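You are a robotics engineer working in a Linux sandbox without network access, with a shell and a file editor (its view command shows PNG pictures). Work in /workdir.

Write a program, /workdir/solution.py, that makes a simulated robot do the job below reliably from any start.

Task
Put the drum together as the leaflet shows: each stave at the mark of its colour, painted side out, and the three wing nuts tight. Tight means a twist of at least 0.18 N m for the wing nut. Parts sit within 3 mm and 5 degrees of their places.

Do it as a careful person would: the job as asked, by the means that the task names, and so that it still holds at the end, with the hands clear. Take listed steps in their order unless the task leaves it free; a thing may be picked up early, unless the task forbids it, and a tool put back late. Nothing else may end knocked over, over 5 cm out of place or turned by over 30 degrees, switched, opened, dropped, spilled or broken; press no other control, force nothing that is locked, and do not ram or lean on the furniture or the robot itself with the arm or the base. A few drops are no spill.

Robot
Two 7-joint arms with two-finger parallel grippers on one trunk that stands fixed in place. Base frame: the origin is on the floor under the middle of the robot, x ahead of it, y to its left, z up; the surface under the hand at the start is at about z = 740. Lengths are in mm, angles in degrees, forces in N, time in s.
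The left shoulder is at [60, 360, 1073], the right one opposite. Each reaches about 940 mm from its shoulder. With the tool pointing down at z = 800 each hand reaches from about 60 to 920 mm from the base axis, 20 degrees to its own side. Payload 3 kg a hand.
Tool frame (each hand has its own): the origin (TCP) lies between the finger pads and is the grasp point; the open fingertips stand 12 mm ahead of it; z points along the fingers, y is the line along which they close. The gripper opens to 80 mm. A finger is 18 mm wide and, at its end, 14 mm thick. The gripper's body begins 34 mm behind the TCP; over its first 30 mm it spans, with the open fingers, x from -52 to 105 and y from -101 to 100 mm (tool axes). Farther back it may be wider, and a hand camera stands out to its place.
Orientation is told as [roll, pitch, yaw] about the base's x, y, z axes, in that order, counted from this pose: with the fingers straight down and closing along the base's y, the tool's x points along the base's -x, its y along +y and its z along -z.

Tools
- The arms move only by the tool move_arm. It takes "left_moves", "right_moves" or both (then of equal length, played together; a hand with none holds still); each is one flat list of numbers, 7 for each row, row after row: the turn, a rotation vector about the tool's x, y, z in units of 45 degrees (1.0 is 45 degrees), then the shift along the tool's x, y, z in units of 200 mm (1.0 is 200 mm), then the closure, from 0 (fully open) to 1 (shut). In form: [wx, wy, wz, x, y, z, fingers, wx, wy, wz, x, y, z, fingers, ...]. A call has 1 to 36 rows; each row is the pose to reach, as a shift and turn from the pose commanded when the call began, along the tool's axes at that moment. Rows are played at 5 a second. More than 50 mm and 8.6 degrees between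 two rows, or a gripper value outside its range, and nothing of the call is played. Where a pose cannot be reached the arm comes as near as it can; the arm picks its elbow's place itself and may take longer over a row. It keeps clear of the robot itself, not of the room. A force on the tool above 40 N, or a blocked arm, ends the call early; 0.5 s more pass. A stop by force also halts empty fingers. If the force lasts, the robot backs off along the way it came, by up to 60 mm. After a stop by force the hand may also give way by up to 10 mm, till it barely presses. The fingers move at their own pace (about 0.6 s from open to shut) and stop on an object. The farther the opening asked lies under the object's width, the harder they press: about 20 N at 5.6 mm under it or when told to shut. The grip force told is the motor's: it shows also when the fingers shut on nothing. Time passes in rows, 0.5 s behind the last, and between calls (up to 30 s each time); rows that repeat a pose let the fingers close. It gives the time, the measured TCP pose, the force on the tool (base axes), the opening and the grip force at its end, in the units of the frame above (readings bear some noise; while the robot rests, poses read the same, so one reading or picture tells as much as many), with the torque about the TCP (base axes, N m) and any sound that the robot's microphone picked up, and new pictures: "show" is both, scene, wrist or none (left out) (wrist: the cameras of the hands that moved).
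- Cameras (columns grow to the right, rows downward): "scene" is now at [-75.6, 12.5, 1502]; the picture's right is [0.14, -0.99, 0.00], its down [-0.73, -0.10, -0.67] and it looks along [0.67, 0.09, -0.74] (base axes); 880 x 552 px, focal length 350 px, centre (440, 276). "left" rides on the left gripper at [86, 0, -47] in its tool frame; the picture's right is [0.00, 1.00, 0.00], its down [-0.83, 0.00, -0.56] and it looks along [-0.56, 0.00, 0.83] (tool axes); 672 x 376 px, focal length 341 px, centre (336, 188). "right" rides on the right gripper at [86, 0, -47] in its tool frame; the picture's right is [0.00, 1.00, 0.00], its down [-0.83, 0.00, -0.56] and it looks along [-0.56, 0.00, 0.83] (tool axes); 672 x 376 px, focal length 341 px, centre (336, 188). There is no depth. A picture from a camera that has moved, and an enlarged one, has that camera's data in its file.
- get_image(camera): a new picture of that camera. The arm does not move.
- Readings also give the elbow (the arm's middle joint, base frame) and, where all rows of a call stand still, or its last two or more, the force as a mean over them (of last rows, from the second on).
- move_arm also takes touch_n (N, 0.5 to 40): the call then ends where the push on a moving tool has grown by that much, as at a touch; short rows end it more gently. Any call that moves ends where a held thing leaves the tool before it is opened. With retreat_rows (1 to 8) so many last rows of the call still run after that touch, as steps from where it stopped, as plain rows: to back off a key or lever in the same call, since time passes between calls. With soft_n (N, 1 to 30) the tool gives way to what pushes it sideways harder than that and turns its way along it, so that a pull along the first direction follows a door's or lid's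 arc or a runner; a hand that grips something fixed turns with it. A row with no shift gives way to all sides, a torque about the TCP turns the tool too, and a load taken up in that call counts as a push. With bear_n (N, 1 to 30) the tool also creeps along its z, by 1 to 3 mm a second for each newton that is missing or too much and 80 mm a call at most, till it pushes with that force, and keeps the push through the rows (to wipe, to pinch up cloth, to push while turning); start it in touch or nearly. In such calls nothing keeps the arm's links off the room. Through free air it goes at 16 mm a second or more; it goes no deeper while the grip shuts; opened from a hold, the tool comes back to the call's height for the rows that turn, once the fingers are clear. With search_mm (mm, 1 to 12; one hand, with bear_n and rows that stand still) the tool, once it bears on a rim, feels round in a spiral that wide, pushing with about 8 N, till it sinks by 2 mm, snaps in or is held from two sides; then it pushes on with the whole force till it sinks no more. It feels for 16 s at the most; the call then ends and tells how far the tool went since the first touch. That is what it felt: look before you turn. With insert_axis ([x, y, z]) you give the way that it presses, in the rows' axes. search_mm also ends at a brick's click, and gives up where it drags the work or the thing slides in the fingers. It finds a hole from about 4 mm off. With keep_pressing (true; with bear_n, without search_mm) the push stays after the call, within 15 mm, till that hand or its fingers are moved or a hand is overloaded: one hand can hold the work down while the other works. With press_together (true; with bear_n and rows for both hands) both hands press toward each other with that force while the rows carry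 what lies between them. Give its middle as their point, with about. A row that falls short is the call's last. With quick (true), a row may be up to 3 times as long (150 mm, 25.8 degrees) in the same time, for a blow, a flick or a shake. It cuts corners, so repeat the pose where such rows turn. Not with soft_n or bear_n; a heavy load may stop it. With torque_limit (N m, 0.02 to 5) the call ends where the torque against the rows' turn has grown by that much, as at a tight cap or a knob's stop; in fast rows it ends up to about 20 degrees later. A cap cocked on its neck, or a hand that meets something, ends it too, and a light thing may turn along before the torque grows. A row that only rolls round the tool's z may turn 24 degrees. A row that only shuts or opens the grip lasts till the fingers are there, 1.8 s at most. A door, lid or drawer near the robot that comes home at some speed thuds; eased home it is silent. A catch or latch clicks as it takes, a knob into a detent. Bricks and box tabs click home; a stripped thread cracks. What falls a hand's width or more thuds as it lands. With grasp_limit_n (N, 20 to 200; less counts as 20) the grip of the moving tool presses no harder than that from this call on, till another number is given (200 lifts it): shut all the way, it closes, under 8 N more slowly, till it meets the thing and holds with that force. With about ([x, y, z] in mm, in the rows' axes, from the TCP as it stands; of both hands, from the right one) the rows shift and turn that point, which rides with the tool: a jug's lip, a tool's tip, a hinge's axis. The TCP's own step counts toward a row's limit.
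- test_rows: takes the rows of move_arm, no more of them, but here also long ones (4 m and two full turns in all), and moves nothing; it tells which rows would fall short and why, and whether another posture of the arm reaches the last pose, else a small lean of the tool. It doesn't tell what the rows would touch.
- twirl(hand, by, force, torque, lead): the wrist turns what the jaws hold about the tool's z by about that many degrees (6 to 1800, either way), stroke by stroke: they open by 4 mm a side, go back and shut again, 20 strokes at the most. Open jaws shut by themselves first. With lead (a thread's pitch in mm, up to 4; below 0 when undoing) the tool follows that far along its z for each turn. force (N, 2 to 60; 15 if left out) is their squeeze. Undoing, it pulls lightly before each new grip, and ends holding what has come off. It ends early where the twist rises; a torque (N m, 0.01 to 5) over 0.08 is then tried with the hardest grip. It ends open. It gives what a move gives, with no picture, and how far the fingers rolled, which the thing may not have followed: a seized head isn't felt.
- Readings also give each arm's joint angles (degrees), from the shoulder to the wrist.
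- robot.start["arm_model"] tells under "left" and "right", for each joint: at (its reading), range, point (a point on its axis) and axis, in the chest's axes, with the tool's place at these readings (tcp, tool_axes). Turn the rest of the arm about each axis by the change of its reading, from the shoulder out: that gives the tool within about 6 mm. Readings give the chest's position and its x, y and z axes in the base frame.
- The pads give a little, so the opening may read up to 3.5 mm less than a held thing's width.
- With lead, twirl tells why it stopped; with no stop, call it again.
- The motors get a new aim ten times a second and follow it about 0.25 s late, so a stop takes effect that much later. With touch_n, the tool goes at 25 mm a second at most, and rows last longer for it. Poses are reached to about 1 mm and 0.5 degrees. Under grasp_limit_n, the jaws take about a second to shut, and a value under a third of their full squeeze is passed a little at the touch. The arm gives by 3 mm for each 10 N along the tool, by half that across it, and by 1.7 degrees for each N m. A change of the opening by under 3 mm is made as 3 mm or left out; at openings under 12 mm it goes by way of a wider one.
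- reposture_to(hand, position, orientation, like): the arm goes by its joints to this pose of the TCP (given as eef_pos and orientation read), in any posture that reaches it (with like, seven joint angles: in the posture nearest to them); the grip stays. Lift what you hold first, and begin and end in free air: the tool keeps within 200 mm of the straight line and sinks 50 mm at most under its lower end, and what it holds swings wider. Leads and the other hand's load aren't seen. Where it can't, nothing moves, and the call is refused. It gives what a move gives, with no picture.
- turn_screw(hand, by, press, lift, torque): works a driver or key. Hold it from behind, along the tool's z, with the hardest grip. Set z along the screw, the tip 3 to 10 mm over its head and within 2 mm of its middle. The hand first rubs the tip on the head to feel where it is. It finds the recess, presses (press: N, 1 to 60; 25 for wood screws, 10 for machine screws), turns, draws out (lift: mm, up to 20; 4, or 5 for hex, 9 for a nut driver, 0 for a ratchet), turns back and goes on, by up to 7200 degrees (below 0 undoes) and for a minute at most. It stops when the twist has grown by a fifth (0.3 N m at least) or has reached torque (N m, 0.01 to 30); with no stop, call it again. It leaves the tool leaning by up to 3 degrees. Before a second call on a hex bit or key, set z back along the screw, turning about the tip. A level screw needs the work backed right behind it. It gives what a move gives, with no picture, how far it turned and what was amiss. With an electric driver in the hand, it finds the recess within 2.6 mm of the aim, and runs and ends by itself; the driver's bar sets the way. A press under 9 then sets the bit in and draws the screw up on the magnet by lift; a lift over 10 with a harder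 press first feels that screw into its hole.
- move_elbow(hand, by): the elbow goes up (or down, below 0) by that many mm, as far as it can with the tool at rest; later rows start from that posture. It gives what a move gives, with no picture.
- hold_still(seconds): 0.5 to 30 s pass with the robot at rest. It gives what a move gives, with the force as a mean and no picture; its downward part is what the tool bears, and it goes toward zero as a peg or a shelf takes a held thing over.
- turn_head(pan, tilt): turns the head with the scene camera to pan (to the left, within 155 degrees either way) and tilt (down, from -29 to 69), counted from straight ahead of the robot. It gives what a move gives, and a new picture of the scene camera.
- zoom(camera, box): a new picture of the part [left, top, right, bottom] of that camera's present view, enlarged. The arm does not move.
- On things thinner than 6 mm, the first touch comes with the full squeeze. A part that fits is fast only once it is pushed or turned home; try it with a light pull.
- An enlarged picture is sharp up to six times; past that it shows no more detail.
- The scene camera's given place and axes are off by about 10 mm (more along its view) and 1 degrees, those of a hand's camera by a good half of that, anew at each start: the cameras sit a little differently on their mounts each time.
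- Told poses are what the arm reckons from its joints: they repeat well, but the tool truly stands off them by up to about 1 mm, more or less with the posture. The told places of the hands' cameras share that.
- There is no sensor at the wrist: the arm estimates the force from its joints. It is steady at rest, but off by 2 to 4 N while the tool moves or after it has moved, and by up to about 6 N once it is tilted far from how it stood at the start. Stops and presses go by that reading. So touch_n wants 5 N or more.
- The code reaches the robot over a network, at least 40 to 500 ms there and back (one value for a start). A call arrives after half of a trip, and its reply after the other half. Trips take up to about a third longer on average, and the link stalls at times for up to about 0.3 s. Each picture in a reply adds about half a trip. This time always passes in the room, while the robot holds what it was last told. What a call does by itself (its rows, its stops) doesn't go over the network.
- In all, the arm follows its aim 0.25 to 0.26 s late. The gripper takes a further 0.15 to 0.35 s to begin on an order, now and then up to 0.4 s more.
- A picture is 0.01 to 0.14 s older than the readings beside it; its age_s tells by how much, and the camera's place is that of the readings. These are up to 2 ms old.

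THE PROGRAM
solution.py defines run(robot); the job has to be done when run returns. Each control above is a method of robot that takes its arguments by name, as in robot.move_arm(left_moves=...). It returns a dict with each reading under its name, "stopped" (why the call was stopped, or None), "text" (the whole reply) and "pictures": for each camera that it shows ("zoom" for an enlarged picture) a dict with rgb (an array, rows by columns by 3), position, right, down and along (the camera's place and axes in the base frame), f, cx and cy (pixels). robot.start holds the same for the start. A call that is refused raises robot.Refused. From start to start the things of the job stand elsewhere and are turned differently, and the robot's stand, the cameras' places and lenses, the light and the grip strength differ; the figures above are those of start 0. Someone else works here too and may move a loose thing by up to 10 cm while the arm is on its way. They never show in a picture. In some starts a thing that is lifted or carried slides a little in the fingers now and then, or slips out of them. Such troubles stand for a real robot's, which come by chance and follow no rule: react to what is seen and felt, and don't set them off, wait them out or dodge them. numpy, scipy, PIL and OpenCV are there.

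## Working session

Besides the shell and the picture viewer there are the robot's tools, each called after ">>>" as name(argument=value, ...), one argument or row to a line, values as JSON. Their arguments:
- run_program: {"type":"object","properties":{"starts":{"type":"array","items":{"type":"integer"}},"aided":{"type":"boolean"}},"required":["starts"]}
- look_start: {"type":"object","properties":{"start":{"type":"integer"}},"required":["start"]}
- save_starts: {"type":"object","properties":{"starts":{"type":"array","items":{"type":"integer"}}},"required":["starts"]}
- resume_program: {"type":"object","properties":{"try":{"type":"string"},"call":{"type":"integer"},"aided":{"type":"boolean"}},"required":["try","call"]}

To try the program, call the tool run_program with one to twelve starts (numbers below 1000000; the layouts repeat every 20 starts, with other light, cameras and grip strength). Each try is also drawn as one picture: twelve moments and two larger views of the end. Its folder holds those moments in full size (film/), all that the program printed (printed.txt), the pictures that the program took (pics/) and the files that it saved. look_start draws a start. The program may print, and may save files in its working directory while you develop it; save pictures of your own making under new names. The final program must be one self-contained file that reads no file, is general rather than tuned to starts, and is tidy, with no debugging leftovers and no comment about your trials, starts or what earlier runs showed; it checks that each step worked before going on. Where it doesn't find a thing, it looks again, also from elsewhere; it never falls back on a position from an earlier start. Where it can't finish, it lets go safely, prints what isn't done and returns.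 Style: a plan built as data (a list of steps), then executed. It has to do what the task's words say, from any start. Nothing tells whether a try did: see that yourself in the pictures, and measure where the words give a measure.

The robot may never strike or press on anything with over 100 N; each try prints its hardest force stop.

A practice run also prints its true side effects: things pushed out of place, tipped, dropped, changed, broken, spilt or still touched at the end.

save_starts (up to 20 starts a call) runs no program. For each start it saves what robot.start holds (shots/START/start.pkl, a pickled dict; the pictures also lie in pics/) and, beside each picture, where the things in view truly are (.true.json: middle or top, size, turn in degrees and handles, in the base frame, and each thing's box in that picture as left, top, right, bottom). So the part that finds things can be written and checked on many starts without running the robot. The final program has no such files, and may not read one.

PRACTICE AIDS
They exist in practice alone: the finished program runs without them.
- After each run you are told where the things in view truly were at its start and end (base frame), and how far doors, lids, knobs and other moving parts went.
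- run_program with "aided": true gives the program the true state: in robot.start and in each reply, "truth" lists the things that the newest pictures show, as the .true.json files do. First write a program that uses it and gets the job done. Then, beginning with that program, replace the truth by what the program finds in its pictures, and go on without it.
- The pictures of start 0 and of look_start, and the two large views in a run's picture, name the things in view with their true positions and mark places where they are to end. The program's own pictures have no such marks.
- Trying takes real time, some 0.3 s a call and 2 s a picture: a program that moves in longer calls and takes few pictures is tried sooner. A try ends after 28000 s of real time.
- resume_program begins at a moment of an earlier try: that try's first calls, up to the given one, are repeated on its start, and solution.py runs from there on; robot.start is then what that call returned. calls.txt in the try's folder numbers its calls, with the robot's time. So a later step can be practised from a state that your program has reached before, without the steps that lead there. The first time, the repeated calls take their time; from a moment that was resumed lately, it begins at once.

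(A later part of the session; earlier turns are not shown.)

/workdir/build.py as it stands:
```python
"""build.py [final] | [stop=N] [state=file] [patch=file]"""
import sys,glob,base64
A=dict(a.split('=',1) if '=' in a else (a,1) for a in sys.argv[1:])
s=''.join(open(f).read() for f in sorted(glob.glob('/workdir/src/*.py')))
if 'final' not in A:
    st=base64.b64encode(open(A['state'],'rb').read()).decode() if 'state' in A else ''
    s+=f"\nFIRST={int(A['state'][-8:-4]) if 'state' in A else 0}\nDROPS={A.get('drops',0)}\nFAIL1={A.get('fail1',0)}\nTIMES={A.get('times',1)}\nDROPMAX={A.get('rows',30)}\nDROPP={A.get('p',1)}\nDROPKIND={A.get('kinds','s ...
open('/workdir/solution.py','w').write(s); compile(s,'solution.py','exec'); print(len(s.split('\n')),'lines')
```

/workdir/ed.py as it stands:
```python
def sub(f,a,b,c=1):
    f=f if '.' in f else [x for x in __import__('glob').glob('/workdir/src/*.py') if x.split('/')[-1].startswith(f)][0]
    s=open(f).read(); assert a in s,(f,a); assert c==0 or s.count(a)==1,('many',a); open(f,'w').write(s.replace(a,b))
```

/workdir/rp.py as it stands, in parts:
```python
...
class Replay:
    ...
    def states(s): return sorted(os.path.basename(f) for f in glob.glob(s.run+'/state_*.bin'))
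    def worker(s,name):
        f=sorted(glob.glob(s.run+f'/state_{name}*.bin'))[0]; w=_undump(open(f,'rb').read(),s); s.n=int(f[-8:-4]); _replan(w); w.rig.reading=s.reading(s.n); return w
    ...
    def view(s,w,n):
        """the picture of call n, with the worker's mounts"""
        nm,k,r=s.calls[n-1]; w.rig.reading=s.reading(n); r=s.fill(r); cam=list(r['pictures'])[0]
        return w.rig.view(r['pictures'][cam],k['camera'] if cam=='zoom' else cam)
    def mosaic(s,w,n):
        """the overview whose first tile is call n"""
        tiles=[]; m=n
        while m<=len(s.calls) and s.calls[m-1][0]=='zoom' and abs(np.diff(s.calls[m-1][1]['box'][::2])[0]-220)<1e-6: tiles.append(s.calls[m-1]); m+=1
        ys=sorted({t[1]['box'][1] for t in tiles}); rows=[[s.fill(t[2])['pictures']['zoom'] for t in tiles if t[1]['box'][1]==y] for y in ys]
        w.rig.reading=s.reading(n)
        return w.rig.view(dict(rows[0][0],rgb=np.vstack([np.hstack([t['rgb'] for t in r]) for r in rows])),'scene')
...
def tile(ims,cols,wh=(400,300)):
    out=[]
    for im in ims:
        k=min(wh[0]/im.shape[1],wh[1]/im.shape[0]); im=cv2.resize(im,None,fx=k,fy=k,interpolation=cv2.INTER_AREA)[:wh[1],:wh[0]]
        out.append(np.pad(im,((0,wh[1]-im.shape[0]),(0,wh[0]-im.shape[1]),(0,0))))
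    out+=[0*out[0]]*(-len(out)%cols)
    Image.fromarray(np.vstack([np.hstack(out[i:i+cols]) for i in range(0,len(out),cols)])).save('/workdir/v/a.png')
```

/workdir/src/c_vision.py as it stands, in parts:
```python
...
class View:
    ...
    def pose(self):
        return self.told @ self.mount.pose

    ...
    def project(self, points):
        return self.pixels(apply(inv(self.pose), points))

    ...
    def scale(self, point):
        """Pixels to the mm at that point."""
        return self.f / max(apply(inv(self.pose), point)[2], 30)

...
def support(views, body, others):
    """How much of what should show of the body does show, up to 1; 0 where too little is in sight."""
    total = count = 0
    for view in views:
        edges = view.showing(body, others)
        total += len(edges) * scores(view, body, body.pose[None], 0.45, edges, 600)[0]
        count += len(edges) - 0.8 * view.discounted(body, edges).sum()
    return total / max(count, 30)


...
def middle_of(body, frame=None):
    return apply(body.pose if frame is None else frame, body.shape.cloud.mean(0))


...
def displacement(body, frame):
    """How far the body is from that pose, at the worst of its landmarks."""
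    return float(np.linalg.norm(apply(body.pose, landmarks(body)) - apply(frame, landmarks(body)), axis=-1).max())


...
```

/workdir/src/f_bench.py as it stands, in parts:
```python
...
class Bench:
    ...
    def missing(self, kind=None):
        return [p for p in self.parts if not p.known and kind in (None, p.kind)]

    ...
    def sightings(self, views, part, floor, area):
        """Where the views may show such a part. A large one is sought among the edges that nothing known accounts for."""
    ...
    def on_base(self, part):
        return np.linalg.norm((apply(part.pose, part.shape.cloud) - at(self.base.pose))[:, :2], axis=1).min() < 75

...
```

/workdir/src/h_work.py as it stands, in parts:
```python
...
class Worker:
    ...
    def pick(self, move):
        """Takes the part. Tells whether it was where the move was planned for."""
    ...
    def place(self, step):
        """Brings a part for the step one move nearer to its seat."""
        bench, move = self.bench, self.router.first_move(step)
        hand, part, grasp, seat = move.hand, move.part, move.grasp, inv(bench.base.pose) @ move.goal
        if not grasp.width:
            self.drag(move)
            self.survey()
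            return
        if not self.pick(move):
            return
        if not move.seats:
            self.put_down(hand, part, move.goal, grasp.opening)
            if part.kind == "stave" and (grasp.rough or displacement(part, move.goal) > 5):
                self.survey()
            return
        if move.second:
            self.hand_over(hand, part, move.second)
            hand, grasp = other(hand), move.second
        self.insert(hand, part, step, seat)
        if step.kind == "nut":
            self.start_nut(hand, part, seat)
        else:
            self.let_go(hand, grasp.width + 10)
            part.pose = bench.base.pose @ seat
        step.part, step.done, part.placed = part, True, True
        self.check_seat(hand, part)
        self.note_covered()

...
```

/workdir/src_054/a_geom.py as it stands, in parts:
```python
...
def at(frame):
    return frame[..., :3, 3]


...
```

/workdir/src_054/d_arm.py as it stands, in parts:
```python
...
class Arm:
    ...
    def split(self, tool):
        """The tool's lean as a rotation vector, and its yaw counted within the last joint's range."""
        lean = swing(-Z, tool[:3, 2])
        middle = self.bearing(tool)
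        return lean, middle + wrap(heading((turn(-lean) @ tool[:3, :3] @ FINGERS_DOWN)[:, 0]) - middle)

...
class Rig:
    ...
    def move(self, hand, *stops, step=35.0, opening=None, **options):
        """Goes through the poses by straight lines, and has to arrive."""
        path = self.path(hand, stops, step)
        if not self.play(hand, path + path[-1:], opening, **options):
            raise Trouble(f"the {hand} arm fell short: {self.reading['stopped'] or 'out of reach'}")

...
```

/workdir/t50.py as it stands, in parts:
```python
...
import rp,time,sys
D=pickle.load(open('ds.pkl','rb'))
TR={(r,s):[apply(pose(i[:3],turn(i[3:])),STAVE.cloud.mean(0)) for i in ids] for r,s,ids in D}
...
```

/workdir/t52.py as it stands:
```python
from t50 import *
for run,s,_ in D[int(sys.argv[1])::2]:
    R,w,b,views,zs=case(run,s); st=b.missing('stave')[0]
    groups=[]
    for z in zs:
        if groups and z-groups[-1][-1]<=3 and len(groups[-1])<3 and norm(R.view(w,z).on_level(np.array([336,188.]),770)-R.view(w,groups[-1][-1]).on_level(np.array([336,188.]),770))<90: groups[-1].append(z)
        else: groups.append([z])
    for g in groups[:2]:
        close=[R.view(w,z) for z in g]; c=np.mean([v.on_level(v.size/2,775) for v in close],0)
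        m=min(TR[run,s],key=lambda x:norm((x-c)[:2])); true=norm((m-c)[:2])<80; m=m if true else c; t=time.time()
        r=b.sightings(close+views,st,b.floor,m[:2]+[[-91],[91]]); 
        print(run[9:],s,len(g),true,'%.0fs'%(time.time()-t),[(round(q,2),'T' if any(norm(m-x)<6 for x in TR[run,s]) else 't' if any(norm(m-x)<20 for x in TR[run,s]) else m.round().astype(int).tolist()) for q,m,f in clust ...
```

```bash
cd /workdir && sed 's/^D=pickle/View.discounted=lambda s,b,e:np.zeros(len(e),bool)\nD=pickle/' t50.py > t50o.py; (timeout 570 python t50o.py 0 > o3.txt 2>&1 & timeout 570 python t50o.py 1 > o4.txt 2>&1; wait); cat o3.txt o4.txt | cut -c1-170
```

```text
0 31 1 10s [(0.63, 'T'), (0.33, [835, -220, 775]), (0.23, [824, -202, 780])]
0 166 1 10s [(0.51, 'T'), (0.2, [830, -210, 775]), (0.18, [834, 148, 825])]
0 305 1 11s [(0.51, 'T'), (0.35, [820, -201, 783]), (0.32, [832, -215, 777])]
1 65 1 13s [(0.55, 'T'), (0.27, [752, -128, 773]), (0.24, [746, -153, 783])]
2 36 1 10s [(0.68, 'T'), (0.24, [770, -178, 806]), (0.16, [831, -169, 763])]
2 173 2 11s [(0.6, 'T'), (0.57, [755, 261, 817]), (0.22, [763, 139, 915])]
3 33 1 11s [(0.42, 't'), (0.19, [857, -15, 756]), (0.19, [859, -51, 756])]
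3 250 1 12s [(0.47, 't'), (0.21, [749, 9, 841]), (0.2, 't')]
4 33 1 13s [(0.54, 'T'), (0.27, [666, 269, 817]), (0.21, [540, 323, 748])]
4 221 1 13s [(0.47, 'T'), (0.17, [821, 224, 777]), (0.16, [666, 269, 839])]
4 505 2 13s [(0.55, 'T'), (0.42, 'T'), (0.3, 't')]
5 91 2 12s [(0.35, 'T'), (0.28, [907, -218, 813]), (0.24, [684, 92, 768])]
0 58 1 10s [(0.57, 'T'), (0.29, [831, -210, 774]), (0.2, 't')]
0 231 1 11s [(0.49, 'T'), (0.23, [377, 142, 746]), (0.21, [889, 13, 810])]
1 36 1 13s [(0.71, 'T'), (0.22, [729, -165, 792]), (0.21, [675, 34, 831])]
1 121 1 12s [(0.63, 'T'), (0.24, [740, -97, 786]), (0.22, [741, -154, 786])]
2 71 1 10s [(0.44, 't'), (0.4, [660, 336, 824]), (0.22, [831, -178, 763])]
2 396 1 12s [(0.55, 'T'), (0.17, [831, -178, 762]), (0.12, [796, -178, 771])]
3 175 1 11s [(0.47, 'T'), (0.13, [862, -49, 757]), (0.12, [485, -11, 766])]
3 373 1 12s [(0.56, 'T'), (0.29, [608, 112, 761]), (0.29, [602, 132, 749])]
4 124 1 13s [(0.6, 'T'), (0.26, [666, 269, 817]), (0.21, [820, 179, 755])]
4 404 1 11s [(0.44, 'T'), (0.25, [666, 284, 782]), (0.17, [673, 257, 792])]
5 32 1 11s [(0.55, 'T'), (0.27, [873, -213, 810]), (0.25, [900, -211, 808])]
5 684 2 12s [(0.67, 'T'), (0.54, 'T'), (0.33, [908, -218, 813])]
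```

```bash
cd /workdir && (timeout 575 python t52.py 0 > o1.txt 2>&1 & timeout 575 python t52.py 1 > o2.txt 2>&1; wait); cat o1.txt o2.txt | cut -c1-150 | awk '{printf "%s | ", $0; if (NR%2==0) print ""}'
```

```text
0 31 3 True 20s [(0.62, 'T'), (0.44, [712, 177, 816])] | 0 166 3 True 21s [(0.6, 'T'), (0.17, [613, -6, 752])] | 
0 305 2 True 14s [(0.58, 'T'), (0.17, [601, 280, 746])] | 1 65 3 True 21s [(0.59, 'T'), (0.14, [620, 115, 887])] | 
2 36 3 True 19s [(0.54, [751, 341, 816]), (0.45, 'T')] | 2 173 2 True 17s [(0.6, 'T'), (0.3, [663, 183, 817])] | 
2 173 1 False 9s [(0.57, [755, 261, 817]), (0.1, [777, -181, 801])] | 3 33 2 True 15s [(0.51, 'T'), (0.15, [749, -1, 842])] | 
3 250 2 True 14s [(0.53, 't'), (0.16, [682, -70, 752])] | 4 33 2 True 15s [(0.56, 'T'), (0.53, [668, 271, 815])] | 
4 221 2 False 11s [(0.54, 'T'), (0.19, [854, -294, 765])] | 4 221 3 False 13s [(0.54, 'T'), (0.19, [964, -196, 741])] | 
4 505 3 True 22s [(0.55, 'T'), (0.16, [586, 281, 747])] | 4 505 1 True 11s [(0.55, 'T'), (0.19, [693, 284, 788])] | 
5 91 2 True 11s [(0.28, 'T'), (0.28, 'T')] | 5 91 2 True 11s [(0.5, 't'), (0.26, 'T')] | 
0 58 2 True 15s [(0.59, 'T'), (0.58, [719, 177, 804])] | 0 231 1 False 11s [(0.49, 'T'), (0.1, [711, 177, 826])] | 
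0 231 1 False 11s [(0.61, 'T'), (0.5, [712, 176, 815])] | 1 121 2 True 18s [(0.6, 'T'), (0.15, [587, 173, 757])] | 
2 71 2 False 13s [(0.44, 't'), (0.43, [660, 336, 824])] | 2 71 3 False 12s [(0.44, 't'), (0.43, [660, 336, 824])] | 
2 396 3 True 22s [(0.57, 'T'), (0.19, [599, 73, 795])] | 3 175 3 True 15s [(0.48, 'T'), (0.13, [733, 183, 833])] | 
3 373 2 True 15s [(0.52, 'T'), (0.21, [733, 185, 834])] | 4 124 2 True 16s [(0.54, 'T'), (0.45, [666, 269, 817])] | 
4 404 2 True 18s [(0.45, 'T'), (0.17, 't')] | 4 404 3 True 19s [(0.21, 'T'), (0.18, 't')] | 
5 684 3 True 19s [(0.45, 'T'), (0.19, [692, 97, 768])] | 5 684 2 True 13s [(0.6, 'T'), (0.2, 't')] | 
```

```bash
cd /workdir && sed -i 's/count += len(edges) - 0.8 \* view.discounted/count += len(edges) - 0.7 * view.discounted/' src/c_vision.py && ls runs/056_start142/state_99* && cat > t66.py <<'E'
from rp import *
import rp
R=Replay('056_start142'); st=sorted(s for s in R.states() if s.startswith('state_99'))[-2]; w=R.worker(st[6:-4]); n=R.n; b=w.bench
calls=[i+1 for i,c in enumerate(R.calls) if c[0] in('zoom','get_image') and i+1>n]
hv=[i for i in calls if R.calls[i-1][0]=='get_image'][:2]
vs=[R.mosaic(w,calls[0])]+[R.view(w,i) for i in hv]
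print([p.name for p in b.missing()])
for k in range(0,9,2):
    part=[p for p in b.parts if p.kind=='stave'][k]; was=[p.known for p in b.parts]
    for p in b.parts: p.known=True
    for s in w.plan[:9]:
        if s.part: s.part.pose=b.base.pose@s.seat
    part.known=False; print(part.name,middle_of(part))
    b.sightings(vs,part,b.floor,at(b.base.pose)[:2]+[[-90],[90]])
E
python t66.py | cut -c1-200
```

```text
runs/056_start142/state_99_0292.bin
runs/056_start142/state_99_0310.bin
runs/056_start142/state_99_0321.bin
runs/056_start142/state_99_0504.bin
runs/056_start142/state_99_0690.bin
runs/056_start142/state_99_0813.bin
['white stave']
blue stave [619.21 -58.09 821.07]
  sightings stave 3 area [630.   5.] [(0.41, [621.0, -59.0, 822.0]), (0.41, [621.0, -59.0, 822.0]), (0.29, [614.0, -57.0, 821.0]), (0.23, [725.0, -8.0, 773.0])] (8.8s)
white stave [618.57  68.34 821.07]
  sightings stave 3 area [630.   5.] [(0.4, [622.0, 70.0, 822.0]), (0.4, [622.0, 70.0, 822.0]), (0.4, [622.0, 70.0, 822.0]), (0.12, [553.0, 66.0, 962.0])] (9.1s)
white stave [581.07 -36.33 821.07]
  sightings stave 3 area [630.   5.] [(0.43, [578.0, -37.0, 822.0]), (0.43, [578.0, -37.0, 822.0]), (0.32, [576.0, -34.0, 822.0]), (0.24, [667.0, -46.0, 934.0])] (8.7s)
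white stave [690.43 -16.4  821.07]
  sightings stave 3 area [630.   5.] [(0.44, [694.0, -10.0, 822.0]), (0.4, [687.0, -12.0, 822.0]), (0.4, [687.0, -12.0, 822.0]), (0.22, [659.0, -37.0, 910.0])] (8.6s)
red stave [661.85  60.93 821.07]
  sightings stave 3 area [630.   5.] [(0.42, [664.0, 63.0, 822.0]), (0.32, [665.0, 61.0, 822.0]), (0.32, [665.0, 61.0, 822.0]), (0.2, [575.0, 96.0, 947.0])] (9.3s)
```

```bash
cd /workdir && cat > e1.py <<'E'
from ed import sub
sub('h_', '''A nut may be anywhere on its thread."""''', '''A nut may be anywhere on its thread; a stave that is down is in its slot."""''')
sub('h_', '''        upright = abs(local[2, 2])''', '''        if self.kind == "stave":
            off[0] -= np.clip(off[0], -6, 6)
        upright = abs(local[2, 2])''')
sub('h_', 'and turned < 8', 'and turned < 12')
sub('h_', '''                step.done = step.part is not None
''', '''                step.done = step.part is not None
                if step.done and step.kind == "stave":
                    step.part.pose = bench.base.pose @ step.seat
''')
E
python e1.py; python build.py state=runs/056_start141/state_99_0347.bin stop=12
```

```text
2768 lines
```

>>> resume_program(
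  try="runs/056_start141",
  call=347,
)

```text
start 141: the program ran to its end; ended at 857 s after 42 calls; force stops 0; side effects: none; picture: runs/057_start141/film.png
truly, at the start (base frame, mm): drum base middle [598.0, 55.0, 840.0], turned -90.0 degrees; red stave middle [635.0, 384.0, 814.0], turned -92.0 degrees; white stave middle [678.0, 305.0, 814.0], turned -92.0 degrees; blue stave middle [721.0, 225.0, 814.0], turned -92.0 degrees; red stave middle [675.0, 227.0, 814.0], turned -92.0 degrees; white stave middle [727.0, 381.0, 814.0], turned -92.0 degrees; blue stave middle [632.0, 306.0, 814.0], turned -92.0 degrees; red stave middle [724.0, 303.0, 814.0], turned -92.0 degrees; white stave middle [629.0, 228.0, 814.0], turned -92.0 degrees; blue stave middle [681.0, 383.0, 814.0], turned -92.0 degrees; bearing ring middle [477.0, -169.0, 750.0], turned 93.0 degrees; drum head middle [675.0, -150.0, 751.0], turned -90.0 degrees; tension hoop middle [483.0, 324.0, 748.0], turned -90.0 degrees; buffer middle [482.0, -291.0, 746.0], turned -161.0 degrees; buffer middle [401.0, -306.0, 746.0], turned -173.0 degrees; buffer middle [523.0, -333.0, 746.0], turned 19.0 degrees
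truly, at the end (base frame, mm): drum base middle [598.0, 55.0, 840.0], turned -90.0 degrees; red stave middle [616.0, 111.0, 820.0], turned 150.0 degrees; white stave middle [534.0, 14.0, 820.0], turned -51.0 degrees; blue stave middle [535.0, 97.0, 820.0], turned -130.0 degrees; blue stave middle [572.0, -8.0, 820.0], turned -11.0 degrees; red stave middle [519.0, 55.0, 820.0], turned -90.0 degrees; white stave middle [573.0, 119.0, 820.0], turned -170.0 degrees; bearing ring middle [584.0, 54.0, 890.0], turned 78.0 degrees; drum head middle [583.0, 53.0, 905.0], turned -75.0 degrees; tension hoop middle [597.0, 54.0, 911.0], turned -90.0 degrees; buffer middle [482.0, -291.0, 746.0], turned -161.0 degrees; buffer middle [401.0, -306.0, 746.0], turned -173.0 degrees; buffer middle [523.0, -333.0, 746.0], turned 19.0 degrees; wing nut middle [588.0, -272.0, 748.0], turned -93.0 degrees; wing nut middle [672.0, -302.0, 752.0], turned -58.0 degrees; wing nut middle [731.0, -281.0, 748.0], turned 113.0 degrees
```

```bash
cd /workdir && for s in 137 138 140 144; do echo == $s; n=$(grep -n "INJECT" runs/056_start$s/log.txt | head -1 | cut -d: -f1); sed -n "$n,\$p" runs/056_start$s/log.txt | grep -E "INJECT|TROUBLE [^i]|identify|first_move|  survey" | sed 's/ \+/ /g; s/\. / /g; s/\.\]/]/g; s/ y \[.*//; s/first_move/MV/' | head -30 | cut -c1-150; done
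```

```text
== 137
INJECT [613.8 36.6 993.9]
 identify ring [536.84 -25.81 814.03 68.45 -25.85 6.05] z [-0.28 -0.91 0.29]
 survey +++++++++----------- [] (14.7s)
 MV ring [537 -26 814 68 -26 6] 2.17 left grasp [ -65 17 19 -17 -13 -104] ('stage', [455.0, -155.0, 739.0, 0.0, -0.0, 52.0]) (1.5s)
INJECT [480.5 -27 900.4]
 identify ring [537.06 -14.9 821.59 58.89 -43.1 -5.1 ] z [-0.6 -0.74 0.29]
 survey +++++++++----------- [] (15.1s)
 MV ring [537 -15 822 59 -43 -5] 2.48 left grasp [ -58 34 19 -20 -11 -119] ('stage', [455.0, -155.0, 739.0, -0.0, 0.0, 39.0]) (1.2s)
 MV ring [ 455 -155 739 -0 0 39] 0.59 right grasp [ 0 -67 21 0 -0 0] seat (0.5s)
 MV head [ 671 -161 740 -0 0 1] 0.44 right grasp [ 37 -64 24 0 -0 30] seat (0.3s)
INJECT [632.6 2.5 991.8]
 identify head [591.92 32.18 896.27 4.26 3.48 4.05] z [ 0.06 -0.07 1 ]
 survey +++++++++----------- ['ring'] (85.4s)
 survey +++++++++----------- ['ring'] (206.7s)
 MV head [592 32 896 4 3 4] 0.12 left grasp [ -64 37 24 -0 -0 -120] ('stage', [465.0, -175.0, 739.0, 0.0, 0.0, 49.0]) (1.0s)
INJECT [437.9 -94.2 995.5]
 identify ring [579.42 54.98 878.88 0.17 -0.16 -13.81] z [-0 -0 1]
 identify head [ 505.64 -161.28 763.3 178.79 -19.97 -0.03] z [-0 -0 -1]
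 survey ++++++++++---------- [] (36.8s)
 MV head [ 506 -161 763 179 -20 -0] 2.67 right grasp [ -80 21 -5 -110 143 -0] seat PASS (3.0s)
 MV hoop [483 309 740 -0 0 30] 0.81 left grasp [-82 0 19 -0 -0 -90] seat (0.4s)
INJECT [454.2 161.3 990.3]
 identify hoop [557.04 157.65 831.33 88.64 -68.95 75.19] z [ 0.26 -0.95 -0.18]
 survey +++++++++----------- [] (3.1s)
 survey +++++++++----------- [] (5.5s)
 survey +++++++++----------- [] (44.1s)
 MV hoop [557 158 831 89 -69 75] 2.6 left grasp [ 0 -82 -2 170 0 59] ('stage', [485.0, 310.0, 755.0, -179.0, -22.0, 0.0]) (0.5s)
INJECT [594.7 255.7 913.6]
 identify hoop [543.2 232.78 747.26 -2.85 -3.23 -65.29] z [-0.02 0.07 1 ]
 survey +++++++++++--------- [] (14.5s)
== 138
INJECT [571.5 71.5 993.9]
 identify ring [608.63 70.94 900.71 -26.16 13.33 -1.71] z [0.23 0.43 0.87]
 survey +++++++++----------- [] (13.8s)
 MV ring [609 71 901 -26 13 -2] 0.85 left grasp [-58 -34 21 -0 -0 -60] seat (0.4s)
INJECT [563.4 79.4 990.6]
 identify ring [612.54 66.83 898.53 -25.79 18.58 5.51] z [0.29 0.44 0.85]
 survey +++++-+++----------- ['white stave'] (162.5s)
 survey +++++-+++----------- ['white stave'] (177.1s)
 MV ring [613 67 899 -26 19 6] 0.57 left grasp [-48 -48 21 -0 -0 -45] ('stage', [505.0, -90.0, 740.0, 0.0, 0.0, 51.0]) (0.8s)
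!! TROUBLE the white stave is not to be found
 identify stave [ 691 82.67 886.38 0.02 -2.82 -110.64] z [-0.02 0.03 1 ]
 survey +++++-+++----------- [] (26.7s)
 MV white stave [ 691 83 886 0 -3 -111] 1.24 left grasp [ 0 0 -4 0 12 0] seat (0.2s)
 MV ring [505 -90 740 0 0 51] 0.61 right grasp [-48 48 21 0 -0 45] seat (0.7s)
 MV head [ 726 -100 740 -0 0 0] 0.47 right grasp [-64 -37 24 0 -0 120] seat (0.3s)
INJECT [558.3 124.4 990.5]
 identify head [633.29 100.13 897.32 2.61 1.05 6.07] z [ 0.02 -0.04 1 ]
 survey +++++++++----------- ['ring'] (84.4s)
 survey +++++++++----------- ['ring'] (191.9s)
 MV head [633 100 897 3 1 6] 0.13 right grasp [-64 37 24 0 -0 60] ('stage', [515.0, -95.0, 740.0, 0.0, 0.0, 51.0]) (0.9s)
INJECT [494.1 -20.5 999.1]
 identify ring [631.49 105.71 879.14 -0.05 -0.08 1.61] z [-0 0 1]
 identify head [ 537.19 -115.76 762.09 179.89 -1.04 0.17] z [ 0 -0 -1]
 survey ++++++++++---------- [] (30.9s)
 MV head [ 537 -116 762 180 -1 0] 2.68 right grasp [ -83 -0 -5 127 -127 -0] seat PASS (2.4s)
 MV hoop [533 360 741 0 0 30] 0.81 left grasp [-82 0 19 -0 -0 -90] seat (0.2s)
INJECT [492.2 283.5 803.5]
 identify hoop [565.85 322.46 751.59 -2.08 -7.13 29.28] z [-0.13 0 0.99]
 survey +++++++++++--------- [] (12.6s)
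 MV hoop [566 322 752 -2 -7 29] 0.88 left grasp [ 58 58 19 -0 -0 -45] seat (0.2s)
== 140
INJECT [ 473.8 -229.1 913.2]
 identify ring [ 538.7 -213.37 739.52 -0.09 -0.52 -18.84] z [-0.01 0 1 ]
 survey +++++++++----------- [] (12.2s)
 MV ring [ 539 -213 740 -0 -1 -19] 0.61 right grasp [-58 -34 21 0 -0 120] seat (0.4s)
INJECT [ 472.6 -225.8 942 ]
 identify ring [ 541.88 -213.79 739.31 -0.17 -0.48 -8.24] z [-0.01 0 1 ]
 survey +++++++++----------- [] (13.3s)
 MV ring [ 542 -214 739 -0 -0 -8] 0.61 left grasp [-65 -17 21 -0 -0 -75] seat (0.4s)
 MV head [ 754 -229 739 0 0 0] 0.43 right grasp [ 19 -71 24 0 -0 15] seat (0.3s)
INJECT [ 720.5 -125.3 990.1]
 identify head [ 749.18 -152.65 761.36 179.47 12.31 0.06] z [ 0 -0 -1]
 survey ++++++++++---------- [] (17.8s)
 MV head [ 749 -153 761 179 12 0] 2.98 right grasp [-59 59 -5 -69 166 -0] seat PASS (1.6s)
INJECT [ 697 -218.4 1055.2]
 identify head [ 748.12 -153.56 761.41 179.69 -8.19 0.2 ] z [ 0 -0 -1]
 survey ++++++++++---------- [] (19.8s)
 MV head [ 748 -154 761 180 -8 0] 3.03 right grasp [-21 80 -5 -23 178 -0] seat PASS (1.7s)
 MV hoop [533 260 740 -0 -0 30] 0.81 left grasp [-82 0 19 -0 -0 -90] seat (0.3s)
INJECT [549.1 4.1 971.5]
 identify hoop [630.72 5.06 902.7 0.1 0.01 -0.46] z [ 0 -0 1]
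 survey ++++++++++++-------- [] (13.1s)
== 144
INJECT [478.4 -20.3 995.5]
 identify ring [ 517.09 -99.34 761.56 -179.77 -8.09 0.68] z [-0.01 0 -1 ]
 survey +++++++++----------- [] (12.6s)
 MV ring [ 517 -99 762 -180 -8 1] 2.99 right grasp [ -65 17 6 -110 143 -0] seat PASS (2.4s)
INJECT [ 453.8 -120 1187.3]
 identify ring [ 527.97 -94.39 761.39 -179.6 11.77 0.6 ] z [-0.01 0 -1 ]
 survey +++++++++----------- [] (13.1s)
 MV ring [ 528 -94 761 -180 12 1] 2.99 right grasp [-58 34 6 -90 156 -0] seat PASS (2.7s)
 MV head [ 709 -111 740 -0 0 1] 0.44 right grasp [ 37 -64 24 0 -0 30] seat (0.3s)
INJECT [ 748.1 -104.3 859.9]
 identify head [712.01 -38.93 744.71 2.32 1.44 -3.93] z [ 0.02 -0.04 1 ]
 survey ++++++++++---------- [] (18.2s)
 MV head [712 -39 745 2 1 -4] 0.53 right grasp [ 19 -71 24 0 -0 15] seat (0.3s)
INJECT [ 741.5 -137.6 907.4]
 identify head [727.58 -62.98 739.94 0.09 0.07 -14.21] z [ 0 -0 1]
 survey ++++++++++---------- [] (18.6s)
 MV head [728 -63 740 0 0 -14] 0.48 right grasp [ 37 -64 24 0 -0 30] seat (0.3s)
 MV hoop [509 351 740 0 0 -25] 0.83 left grasp [-80 -21 19 -0 -0 -75] seat (0.3s)
 MV hoop [509 350 740 -0 0 -18] 0.82 left grasp [-80 -21 19 -0 -0 -75] seat (0.2s)
 MV hoop [509 350 739 -0 -0 -25] 0.84 left grasp [-71 -41 19 -0 -0 -60] seat (0.2s)
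INJECT [487.7 307.6 991.9]
 identify hoop [571.26 313.15 751.38 2.13 -6.71 -26.9 ] z [-0.12 -0.01 0.99]
 survey +++++++++++--------- [] (10.8s)
 MV hoop [571 313 751 2 -7 -27] 0.93 left grasp [ 0 82 19 0 -0 0] seat (0.2s)
INJECT [581.4 359.8 992.1]
 identify hoop [546.92 313.27 744.4 -0.4 -2.24 -26.52] z [-0.04 0.02 1 ]
 survey +++++++++++--------- [] (3.5s)
 MV hoop [547 313 744 -0 -2 -27] 0.85 left grasp [-80 -21 19 -0 -0 -75] seat (0.2s)
```

```bash
cd /workdir && n=$(grep -n "INJECT \[454.2" runs/056_start137/log.txt | cut -d: -f1); sed -n "$n,\$p" runs/056_start137/log.txt | grep -E "INJECT|TROUBLE [^i]|identify|first_move|survey|spot (ring|head|hoop)|track_base|review" | sed 's/ \+/ /g; s/\. / /g; s/\.\]/]/g; s/ y \[.*//; s/first_move/MV/' | awk '!s[$0]++' | head -40 | cut -c1-150; cat > t67.py <<'E'
from rp import *
import sys
ims=[]
for a in sys.argv[1:]:
    run,st=a.split(':')
    R=Replay(run); w=R.worker(st); n=R.n
    calls=[i+1 for i,c in enumerate(R.calls) if c[0] in('zoom','get_image') and i+1>n]
    hv=[i for i in calls if R.calls[i-1][0]=='get_image'][:2]
    vs=[R.mosaic(w,calls[0])]+[R.view(w,i) for i in hv]
    for v in vs:
        c=v.project(at(w.bench.base.pose)+90*Z); r=190*v.scale(at(w.bench.base.pose)+90*Z)
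        x0,y0=np.maximum(np.int32(c-r),0); x1,y1=np.int32(c+r)
        ims.append(v.rgb[y0:y1,x0:x1])
tile(ims,3,(460,400))
E
ls runs/056_start137/state_99*
```

```text
INJECT [454.2 161.3 990.3]
== survey call 536 t 1231.3
 track_base [579.86 53.42 739.48 0 0 -0.15] sup [0.61] scene off [ 0 -0 0 0 -0 -0] (0.4s)
 spot head 0.52 at [583.05 48.68 893.72] moved [ 3.19 -4.74 0.24] [ 0.03 0.25 -0 ] (0.3s)
 review ['hoop'] (0.7s)
 spot head 0.52 at [582.84 48.67 893.91] moved [-0.21 -0.01 0.19] [ 0 0.03 -0 ] (0.7s)
 review ['hoop'] (1.1s)
 spot head 0.52 at [582.84 48.67 893.91] moved [-0.21 -0.01 0.19] [ 0 0.03 -0 ] (0.6s)
 review ['hoop'] (1.0s)
 identify hoop [557.04 157.65 831.33 88.64 -68.95 75.19] z [ 0.26 -0.95 -0.18]
 review_shell False [] (0.0s)
== survey call 558 t 1293.1
 track_base [579.86 53.54 739.48 0 0 -0.15] sup [0.65] scene off [ 0 0 0 0 -0 -0] (0.3s)
 spot ring 0.8 at [582.85 49.91 878.88] moved [ 3.48 -4.73 0 ] [0.08 0.02 0 ] (0.3s)
 spot hoop 0.61 at [557.23 157.69 831.31] moved [ 0.19 0.04 -0.02] [-0.12 0.1 -0.06] (0.1s)
 spot head 0.54 at [582.89 48.76 893.88] moved [-0.17 0.08 0.16] [-0.01 0.03 -0 ] (0.2s)
 review [] (1.1s)
== survey call 575 t 1326.5
 track_base [579.86 53.55 739.48 0 0 -0.15] sup [0.65] scene off [ 0 0 0 0 -0 -0] (0.4s)
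 spot ring 0.8 at [582.83 49.98 878.88] moved [-0.03 0.07 0 ] [0.07 0.02 0 ] (0.3s)
 spot hoop 0.61 at [557.23 157.69 831.31] moved [ 0.19 0.04 -0.02] [-0.12 0.09 -0.06] (0.1s)
 spot head 0.55 at [582.86 48.75 893.9 ] moved [-0.2 0.08 0.18] [-0.02 0.03 -0 ] (0.2s)
 review_shell False [('b', 0.64, ['', '']), ('r', 0.54, ['rr', '']), ('w', 0.56, ['w', '']), ('r', 0.0, ['', '']), ('w', 0.56, ['ww', '']), ('b', 0.55
 survey +++++++++----------- [] (3.1s)
 survey +++++++++----------- [] (5.5s)
 survey +++++++++----------- [] (44.1s)
 MV hoop [557 158 831 89 -69 75] 2.6 left grasp [ 0 -82 -2 170 0 59] ('stage', [485.0, 310.0, 755.0, -179.0, -22.0, 0.0]) (0.5s)
 spot hoop 0.71 at [557.78 156.75 831.19] moved [ 0.75 -0.9 -0.14] [ 0.5 0.02 -0.47] (0.1s)
INJECT [594.7 255.7 913.6]
== survey call 600 t 1370.7
 track_base [579.78 53.48 739.48 0 0 -0.11] sup [0.65] scene off [ 0 0 0 0 -0 -0] (0.3s)
 spot ring 0.75 at [580.18 52.8 878.89] moved [-2.68 2.9 0.01] [0.17 0.11 0 ] (0.3s)
 spot head 0.56 at [580.34 51.33 893.96] moved [-2.71 2.65 0.24] [-0.1 -0.04 -0 ] (0.2s)
 review ['hoop'] (0.9s)
 identify hoop [543.2 232.78 747.26 -2.85 -3.23 -65.29] z [-0.02 0.07 1 ]
 review_shell False [('b', 0.62, ['', '']), ('r', 0.47, ['rr', '']), ('w', 0.69, ['w', '']), ('r', 0.0, ['', '']), ('w', 0.56, ['ww', '']), ('b', 0.7,
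 survey +++++++++++--------- [] (14.5s)
 MV hoop [543 233 747 -3 -3 -65] 0.94 left grasp [-80 21 19 0 -0 75] seat (0.3s)
 spot hoop 0.73 at [542.88 233.33 746.26] moved [-0.32 0.55 -1 ] [-0.3 0.32 -0.06] (0.1s)
 track_base [580.11 54.31 739.48 -0 0 -0.12] sup [0.68, 0.7] scene off [ 0.18 0.67 0.13 -0.01 -0.02 -0.04] (0.2s)
runs/056_start137/state_99_0274.bin
runs/056_start137/state_99_0295.bin
runs/056_start137/state_99_0358.bin
runs/056_start137/state_99_0420.bin
runs/056_start137/state_99_0468.bin
runs/056_start137/state_99_0536.bin
runs/056_start137/state_99_0558.bin
runs/056_start137/state_99_0575.bin
runs/056_start137/state_99_0600.bin
```

```bash
cd /workdir && cat > e1.py <<'E'
from ed import sub
sub('h_', '''        if not self.pick(move):
            return
''', '''        disturbs = bench.on_base(part)
        if not self.pick(move):
            return
''')
sub('h_', '''            if part.kind == "stave" and (grasp.rough or displacement(part, move.goal) > 5):''', '''            if disturbs or (part.kind == "stave" and (grasp.rough or displacement(part, move.goal) > 5)):''')
E
python e1.py; python build.py drops=1 kinds=buffer,nut times=1 p=0.7 rows=20
```

```text
2769 lines
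```

>>> run_program(
  starts=[148,149,150,151,152,153],
)

```text
start 148: the program ran to its end; ended at 2196 s after 989 calls; force stops 1, the hardest at 40 N; side effects: tambora nut0 on the floor; picture: runs/058_start148/film.png
truly, at the start (base frame, mm): drum base middle [644.0, 5.0, 840.0], turned -90.0 degrees; red stave middle [693.0, 340.0, 814.0], turned -97.0 degrees; white stave middle [729.0, 257.0, 814.0], turned -97.0 degrees; blue stave middle [764.0, 173.0, 814.0], turned -97.0 degrees; red stave middle [719.0, 179.0, 814.0], turned -97.0 degrees; white stave middle [784.0, 328.0, 814.0], turned -97.0 degrees; blue stave middle [683.0, 263.0, 814.0], turned -97.0 degrees; red stave middle [774.0, 251.0, 814.0], turned -97.0 degrees; white stave middle [673.0, 185.0, 814.0], turned -97.0 degrees; blue stave middle [739.0, 334.0, 814.0], turned -97.0 degrees; bearing ring middle [535.0, -199.0, 750.0], turned -85.0 degrees; drum head middle [725.0, -200.0, 751.0], turned -90.0 degrees; tension hoop middle [544.0, 266.0, 748.0], turned -60.0 degrees; buffer middle [537.0, -321.0, 746.0], turned -121.0 degrees; buffer middle [483.0, -360.0, 746.0], turned -167.0 degrees; buffer middle [696.0, -384.0, 746.0], turned 42.0 degrees
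truly, at the end (base frame, mm): drum base middle [644.0, 6.0, 840.0], turned -90.0 degrees; white stave middle [580.0, -36.0, 820.0], turned -51.0 degrees; blue stave middle [619.0, -58.0, 820.0], turned -10.0 degrees; blue stave middle [581.0, 47.0, 820.0], turned -130.0 degrees; red stave middle [566.0, 5.0, 820.0], turned -91.0 degrees; white stave middle [619.0, 69.0, 820.0], turned -170.0 degrees; bearing ring middle [632.0, 4.0, 890.0], turned -133.0 degrees; drum head middle [632.0, 5.0, 905.0], turned -75.0 degrees; tension hoop middle [643.0, 5.0, 911.0], turned -90.0 degrees; buffer middle [581.0, 92.0, 925.0], turned -36.0 degrees; buffer middle [729.0, 5.0, 925.0], turned 160.0 degrees; buffer middle [580.0, -81.0, 925.0], turned 14.0 degrees; wing nut middle [729.0, 5.0, 948.0], turned -160.0 degrees; wing nut middle [581.0, 91.0, 948.0], turned -116.0 degrees; red lunch pot middle [496.0, 620.0, 767.0], turned -90.0 degrees; carrier lid middle [570.0, 468.0, 754.0], turned -90.0 degrees
the red stave slipped from the fingers
injected drop
injected drop
injected drop
injected drop
injected drop
the nut slipped from the fingers
the nut is not to be found
the nut is not to be found
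the nut is not to be found
the nut is not to be found
the nut is not to be found
the nut is not to be found
Not done: nut, running down of the nuts, tightening of the nuts

start 149: the program ran to its end; ended at 2201 s after 1243 calls; force stops 0; side effects: none; picture: runs/058_start149/film.png
truly, at the start (base frame, mm): drum base middle [583.0, 109.0, 840.0], turned -92.0 degrees; red stave middle [645.0, 437.0, 814.0], turned -98.0 degrees; white stave middle [680.0, 353.0, 814.0], turned -98.0 degrees; blue stave middle [715.0, 270.0, 814.0], turned -98.0 degrees; red stave middle [669.0, 276.0, 814.0], turned -98.0 degrees; white stave middle [736.0, 424.0, 814.0], turned -98.0 degrees; blue stave middle [634.0, 360.0, 814.0], turned -98.0 degrees; red stave middle [726.0, 347.0, 814.0], turned -98.0 degrees; white stave middle [624.0, 282.0, 814.0], turned -98.0 degrees; blue stave middle [691.0, 431.0, 814.0], turned -98.0 degrees; bearing ring middle [457.0, -108.0, 750.0], turned -98.0 degrees; drum head middle [675.0, -100.0, 751.0], turned -90.0 degrees; tension hoop middle [494.0, 366.0, 748.0], turned -60.0 degrees; buffer middle [535.0, -236.0, 746.0], turned -28.0 degrees; buffer middle [736.0, -260.0, 746.0], turned -64.0 degrees; buffer middle [466.0, -258.0, 746.0], turned 75.0 degrees
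truly, at the end (base frame, mm): drum base middle [589.0, 111.0, 840.0], turned -120.0 degrees; white stave middle [514.0, 107.0, 820.0], turned -80.0 degrees; blue stave middle [555.0, 179.0, 820.0], turned -160.0 degrees; red stave middle [577.0, 54.0, 820.0], turned 0.0 degrees; blue stave middle [536.0, 69.0, 820.0], turned -40.0 degrees; red stave middle [522.0, 150.0, 820.0], turned -120.0 degrees; bearing ring middle [578.0, 118.0, 889.0], turned -95.0 degrees; drum head middle [579.0, 118.0, 905.0], turned -105.0 degrees; tension hoop middle [588.0, 112.0, 911.0], turned -120.0 degrees; buffer middle [492.0, 69.0, 925.0], turned 1.0 degrees; buffer middle [577.0, 218.0, 925.0], turned 17.0 degrees; buffer middle [663.0, 70.0, 925.0], turned 50.0 degrees; wing nut middle [492.0, 68.0, 943.0], turned -105.0 degrees; wing nut middle [577.0, 217.0, 943.0], turned -75.0 degrees; wing nut middle [663.0, 69.0, 943.0], turned 131.0 degrees; red lunch pot middle [446.0, 720.0, 767.0], turned -90.0 degrees
injected drop
the buffer slipped from the fingers
injected drop
injected drop
the right arm fell short: out of reach
injected drop
the nut slipped from the fingers
the nut is not where it was
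The drum is put together.

start 150: the program ran to its end; ended at 2222 s after 1089 calls; force stops 0; side effects: none; picture: runs/058_start150/film.png
truly, at the start (base frame, mm): drum base middle [654.0, 110.0, 840.0], turned -89.0 degrees; red stave middle [716.0, 449.0, 814.0], turned -105.0 degrees; white stave middle [740.0, 362.0, 814.0], turned -105.0 degrees; blue stave middle [764.0, 274.0, 814.0], turned -105.0 degrees; red stave middle [720.0, 286.0, 814.0], turned -105.0 degrees; white stave middle [805.0, 425.0, 814.0], turned -105.0 degrees; blue stave middle [696.0, 374.0, 814.0], turned -105.0 degrees; red stave middle [784.0, 350.0, 814.0], turned -105.0 degrees; white stave middle [675.0, 298.0, 814.0], turned -105.0 degrees; blue stave middle [761.0, 437.0, 814.0], turned -105.0 degrees; bearing ring middle [529.0, -94.0, 750.0], turned -93.0 degrees; drum head middle [729.0, -98.0, 751.0], turned -89.0 degrees; tension hoop middle [544.0, 366.0, 748.0], turned -60.0 degrees; buffer middle [448.0, 24.0, 746.0], turned 170.0 degrees; buffer middle [475.0, -234.0, 746.0], turned 58.0 degrees; buffer middle [624.0, -242.0, 746.0], turned 123.0 degrees
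truly, at the end (base frame, mm): drum base middle [652.0, 108.0, 840.0], turned -100.0 degrees; white stave middle [583.0, 77.0, 820.0], turned -60.0 degrees; blue stave middle [597.0, 159.0, 820.0], turned -140.0 degrees; red stave middle [661.0, 49.0, 820.0], turned 20.0 degrees; blue stave middle [617.0, 49.0, 820.0], turned -19.0 degrees; red stave middle [575.0, 120.0, 820.0], turned -100.0 degrees; white stave middle [638.0, 174.0, 820.0], turned -180.0 degrees; bearing ring middle [639.0, 109.0, 889.0], turned -150.0 degrees; drum head middle [638.0, 110.0, 905.0], turned -145.0 degrees; tension hoop middle [650.0, 109.0, 911.0], turned -100.0 degrees; buffer middle [575.0, 34.0, 925.0], turned 163.0 degrees; buffer middle [736.0, 94.0, 925.0], turned 107.0 degrees; buffer middle [604.0, 203.0, 925.0], turned 159.0 degrees; wing nut middle [604.0, 203.0, 943.0], turned -55.0 degrees; wing nut middle [575.0, 34.0, 943.0], turned 95.0 degrees; wing nut middle [736.0, 93.0, 943.0], turned -20.0 degrees
injected drop
injected drop
injected drop
injected drop
injected drop
The drum is put together.

start 151: the program ran to its end; ended at 1860 s after 894 calls; force stops 0; side effects: tambora nut0 on the floor; picture: runs/058_start151/film.png
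truly, at the start (base frame, mm): drum base middle [694.0, 55.0, 840.0], turned -90.0 degrees; red stave middle [713.0, 392.0, 814.0], turned -97.0 degrees; white stave middle [750.0, 309.0, 814.0], turned -97.0 degrees; blue stave middle [786.0, 226.0, 814.0], turned -97.0 degrees; red stave middle [740.0, 232.0, 814.0], turned -97.0 degrees; white stave middle [805.0, 381.0, 814.0], turned -97.0 degrees; blue stave middle [704.0, 315.0, 814.0], turned -97.0 degrees; red stave middle [795.0, 304.0, 814.0], turned -97.0 degrees; white stave middle [695.0, 237.0, 814.0], turned -97.0 degrees; blue stave middle [759.0, 387.0, 814.0], turned -97.0 degrees; bearing ring middle [574.0, -151.0, 750.0], turned -84.0 degrees; drum head middle [770.0, -155.0, 751.0], turned -93.0 degrees; tension hoop middle [594.0, 317.0, 748.0], turned -60.0 degrees; buffer middle [495.0, -294.0, 746.0], turned 142.0 degrees; buffer middle [579.0, -275.0, 746.0], turned -141.0 degrees; buffer middle [622.0, -272.0, 746.0], turned -170.0 degrees
truly, at the end (base frame, mm): drum base middle [694.0, 57.0, 840.0], turned -91.0 degrees; white stave middle [630.0, 16.0, 820.0], turned -51.0 degrees; blue stave middle [668.0, -6.0, 820.0], turned -10.0 degrees; red stave middle [616.0, 58.0, 820.0], turned -91.0 degrees; blue stave middle [632.0, 99.0, 820.0], turned -131.0 degrees; white stave middle [670.0, 121.0, 820.0], turned -171.0 degrees; bearing ring middle [681.0, 57.0, 889.0], turned -128.0 degrees; drum head middle [682.0, 57.0, 905.0], turned -140.0 degrees; tension hoop middle [694.0, 57.0, 911.0], turned -91.0 degrees; buffer middle [632.0, 143.0, 925.0], turned 165.0 degrees; buffer middle [629.0, -29.0, 925.0], turned -164.0 degrees; buffer middle [779.0, 55.0, 925.0], turned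 145.0 degrees; wing nut middle [779.0, 55.0, 948.0], turned -115.0 degrees; wing nut middle [632.0, 143.0, 948.0], turned 65.0 degrees; red lunch pot middle [546.0, 670.0, 767.0], turned -90.0 degrees; carrier lid middle [620.0, 518.0, 754.0], turned -90.0 degrees
the left arm fell short: out of reach
injected drop
injected drop
injected drop
injected drop
the nut slipped from the fingers
the nut is not to be found
the nut is not to be found
the nut is not to be found
the nut is not to be found
the nut is not to be found
Not done: nut, running down of the nuts, tightening of the nuts

start 152: the program ran to its end; ended at 2492 s after 1236 calls; force stops 0; side effects: none; picture: runs/058_start152/film.png
truly, at the start (base frame, mm): drum base middle [594.0, 55.0, 840.0], turned -90.0 degrees; red stave middle [687.0, 381.0, 814.0], turned -88.0 degrees; white stave middle [736.0, 305.0, 814.0], turned -88.0 degrees; blue stave middle [785.0, 228.0, 814.0], turned -88.0 degrees; red stave middle [739.0, 227.0, 814.0], turned -88.0 degrees; white stave middle [779.0, 384.0, 814.0], turned -88.0 degrees; blue stave middle [690.0, 303.0, 814.0], turned -88.0 degrees; red stave middle [782.0, 306.0, 814.0], turned -88.0 degrees; white stave middle [693.0, 225.0, 814.0], turned -88.0 degrees; blue stave middle [733.0, 382.0, 814.0], turned -88.0 degrees; bearing ring middle [475.0, -160.0, 750.0], turned -90.0 degrees; drum head middle [675.0, -150.0, 751.0], turned -90.0 degrees; tension hoop middle [483.0, 300.0, 748.0], turned 91.0 degrees; buffer middle [514.0, -318.0, 746.0], turned 67.0 degrees; buffer middle [365.0, -231.0, 746.0], turned -102.0 degrees; buffer middle [633.0, -308.0, 746.0], turned -51.0 degrees
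truly, at the end (base frame, mm): drum base middle [608.0, 53.0, 840.0], turned -121.0 degrees; white stave middle [533.0, 49.0, 820.0], turned -80.0 degrees; blue stave middle [576.0, 121.0, 820.0], turned -161.0 degrees; red stave middle [541.0, 93.0, 820.0], turned -121.0 degrees; blue stave middle [554.0, 11.0, 820.0], turned -41.0 degrees; red stave middle [595.0, -5.0, 820.0], turned -1.0 degrees; bearing ring middle [596.0, 60.0, 889.0], turned -15.0 degrees; drum head middle [597.0, 59.0, 905.0], turned -103.0 degrees; tension hoop middle [598.0, 73.0, 911.0], turned -1.0 degrees; buffer middle [681.0, 9.0, 925.0], turned 23.0 degrees; buffer middle [509.0, 12.0, 925.0], turned -133.0 degrees; buffer middle [599.0, 159.0, 925.0], turned 35.0 degrees; wing nut middle [510.0, 12.0, 943.0], turned 74.0 degrees; wing nut middle [681.0, 8.0, 943.0], turned -85.0 degrees; wing nut middle [598.0, 159.0, 943.0], turned 90.0 degrees; red lunch pot middle [446.0, 670.0, 767.0], turned -90.0 degrees
the white stave slipped from the fingers
the blue stave slipped from the fingers
the blue stave slipped from the fingers
the blue stave slipped from the fingers
the hoop slipped from the fingers
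injected drop
injected drop
injected drop
injected drop
the fingers missed the nut
the right arm fell short: out of reach
injected drop
The drum is put together.

start 153: the program ran to its end; ended at 2211 s after 934 calls; force stops 0; side effects: none; picture: runs/058_start153/film.png
truly, at the start (base frame, mm): drum base middle [488.0, 62.0, 840.0], turned 90.0 degrees; red stave middle [616.0, 404.0, 814.0], turned -96.0 degrees; white stave middle [652.0, 321.0, 814.0], turned -96.0 degrees; blue stave middle [689.0, 239.0, 814.0], turned -96.0 degrees; red stave middle [644.0, 244.0, 814.0], turned -96.0 degrees; white stave middle [707.0, 394.0, 814.0], turned -96.0 degrees; blue stave middle [607.0, 326.0, 814.0], turned -96.0 degrees; red stave middle [698.0, 316.0, 814.0], turned -96.0 degrees; white stave middle [598.0, 249.0, 814.0], turned -96.0 degrees; blue stave middle [661.0, 399.0, 814.0], turned -96.0 degrees; bearing ring middle [461.0, -153.0, 750.0], turned 11.0 degrees; drum head middle [661.0, -154.0, 751.0], turned -92.0 degrees; tension hoop middle [494.0, 316.0, 748.0], turned -60.0 degrees; buffer middle [504.0, -306.0, 746.0], turned 108.0 degrees; buffer middle [390.0, -299.0, 746.0], turned 135.0 degrees; buffer middle [445.0, -311.0, 746.0], turned -100.0 degrees
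truly, at the end (base frame, mm): drum base middle [488.0, 62.0, 840.0], turned 90.0 degrees; red stave middle [469.0, 118.0, 820.0], turned -150.0 degrees; white stave middle [513.0, -2.0, 820.0], turned 9.0 degrees; red stave middle [469.0, 6.0, 820.0], turned -30.0 degrees; white stave middle [441.0, 85.0, 820.0], turned -111.0 degrees; blue stave middle [441.0, 41.0, 820.0], turned -70.0 degrees; bearing ring middle [502.0, 62.0, 889.0], turned 56.0 degrees; drum head middle [500.0, 62.0, 905.0], turned -35.0 degrees; tension hoop middle [508.0, 51.0, 911.0], turned -150.0 degrees; buffer middle [505.0, -183.0, 746.0], turned 111.0 degrees; buffer middle [552.0, 147.0, 925.0], turned -178.0 degrees; buffer middle [508.0, -202.0, 751.0], turned -108.0 degrees; wing nut middle [578.0, -287.0, 748.0], turned 131.0 degrees; wing nut middle [685.0, -293.0, 752.0], turned -79.0 degrees; wing nut middle [749.0, -300.0, 748.0], turned 124.0 degrees; red lunch pot middle [446.0, 670.0, 767.0], turned -90.0 degrees
injected drop
injected drop
injected drop
the buffer is not where it was
the buffer is not to be found
the buffer is not to be found
the buffer is not to be found
the buffer is not to be found
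the buffer is not to be found
the buffer is not to be found
Not done: buffer, buffer, nut, nut, nut, running down of the nuts, tightening of the nuts
```

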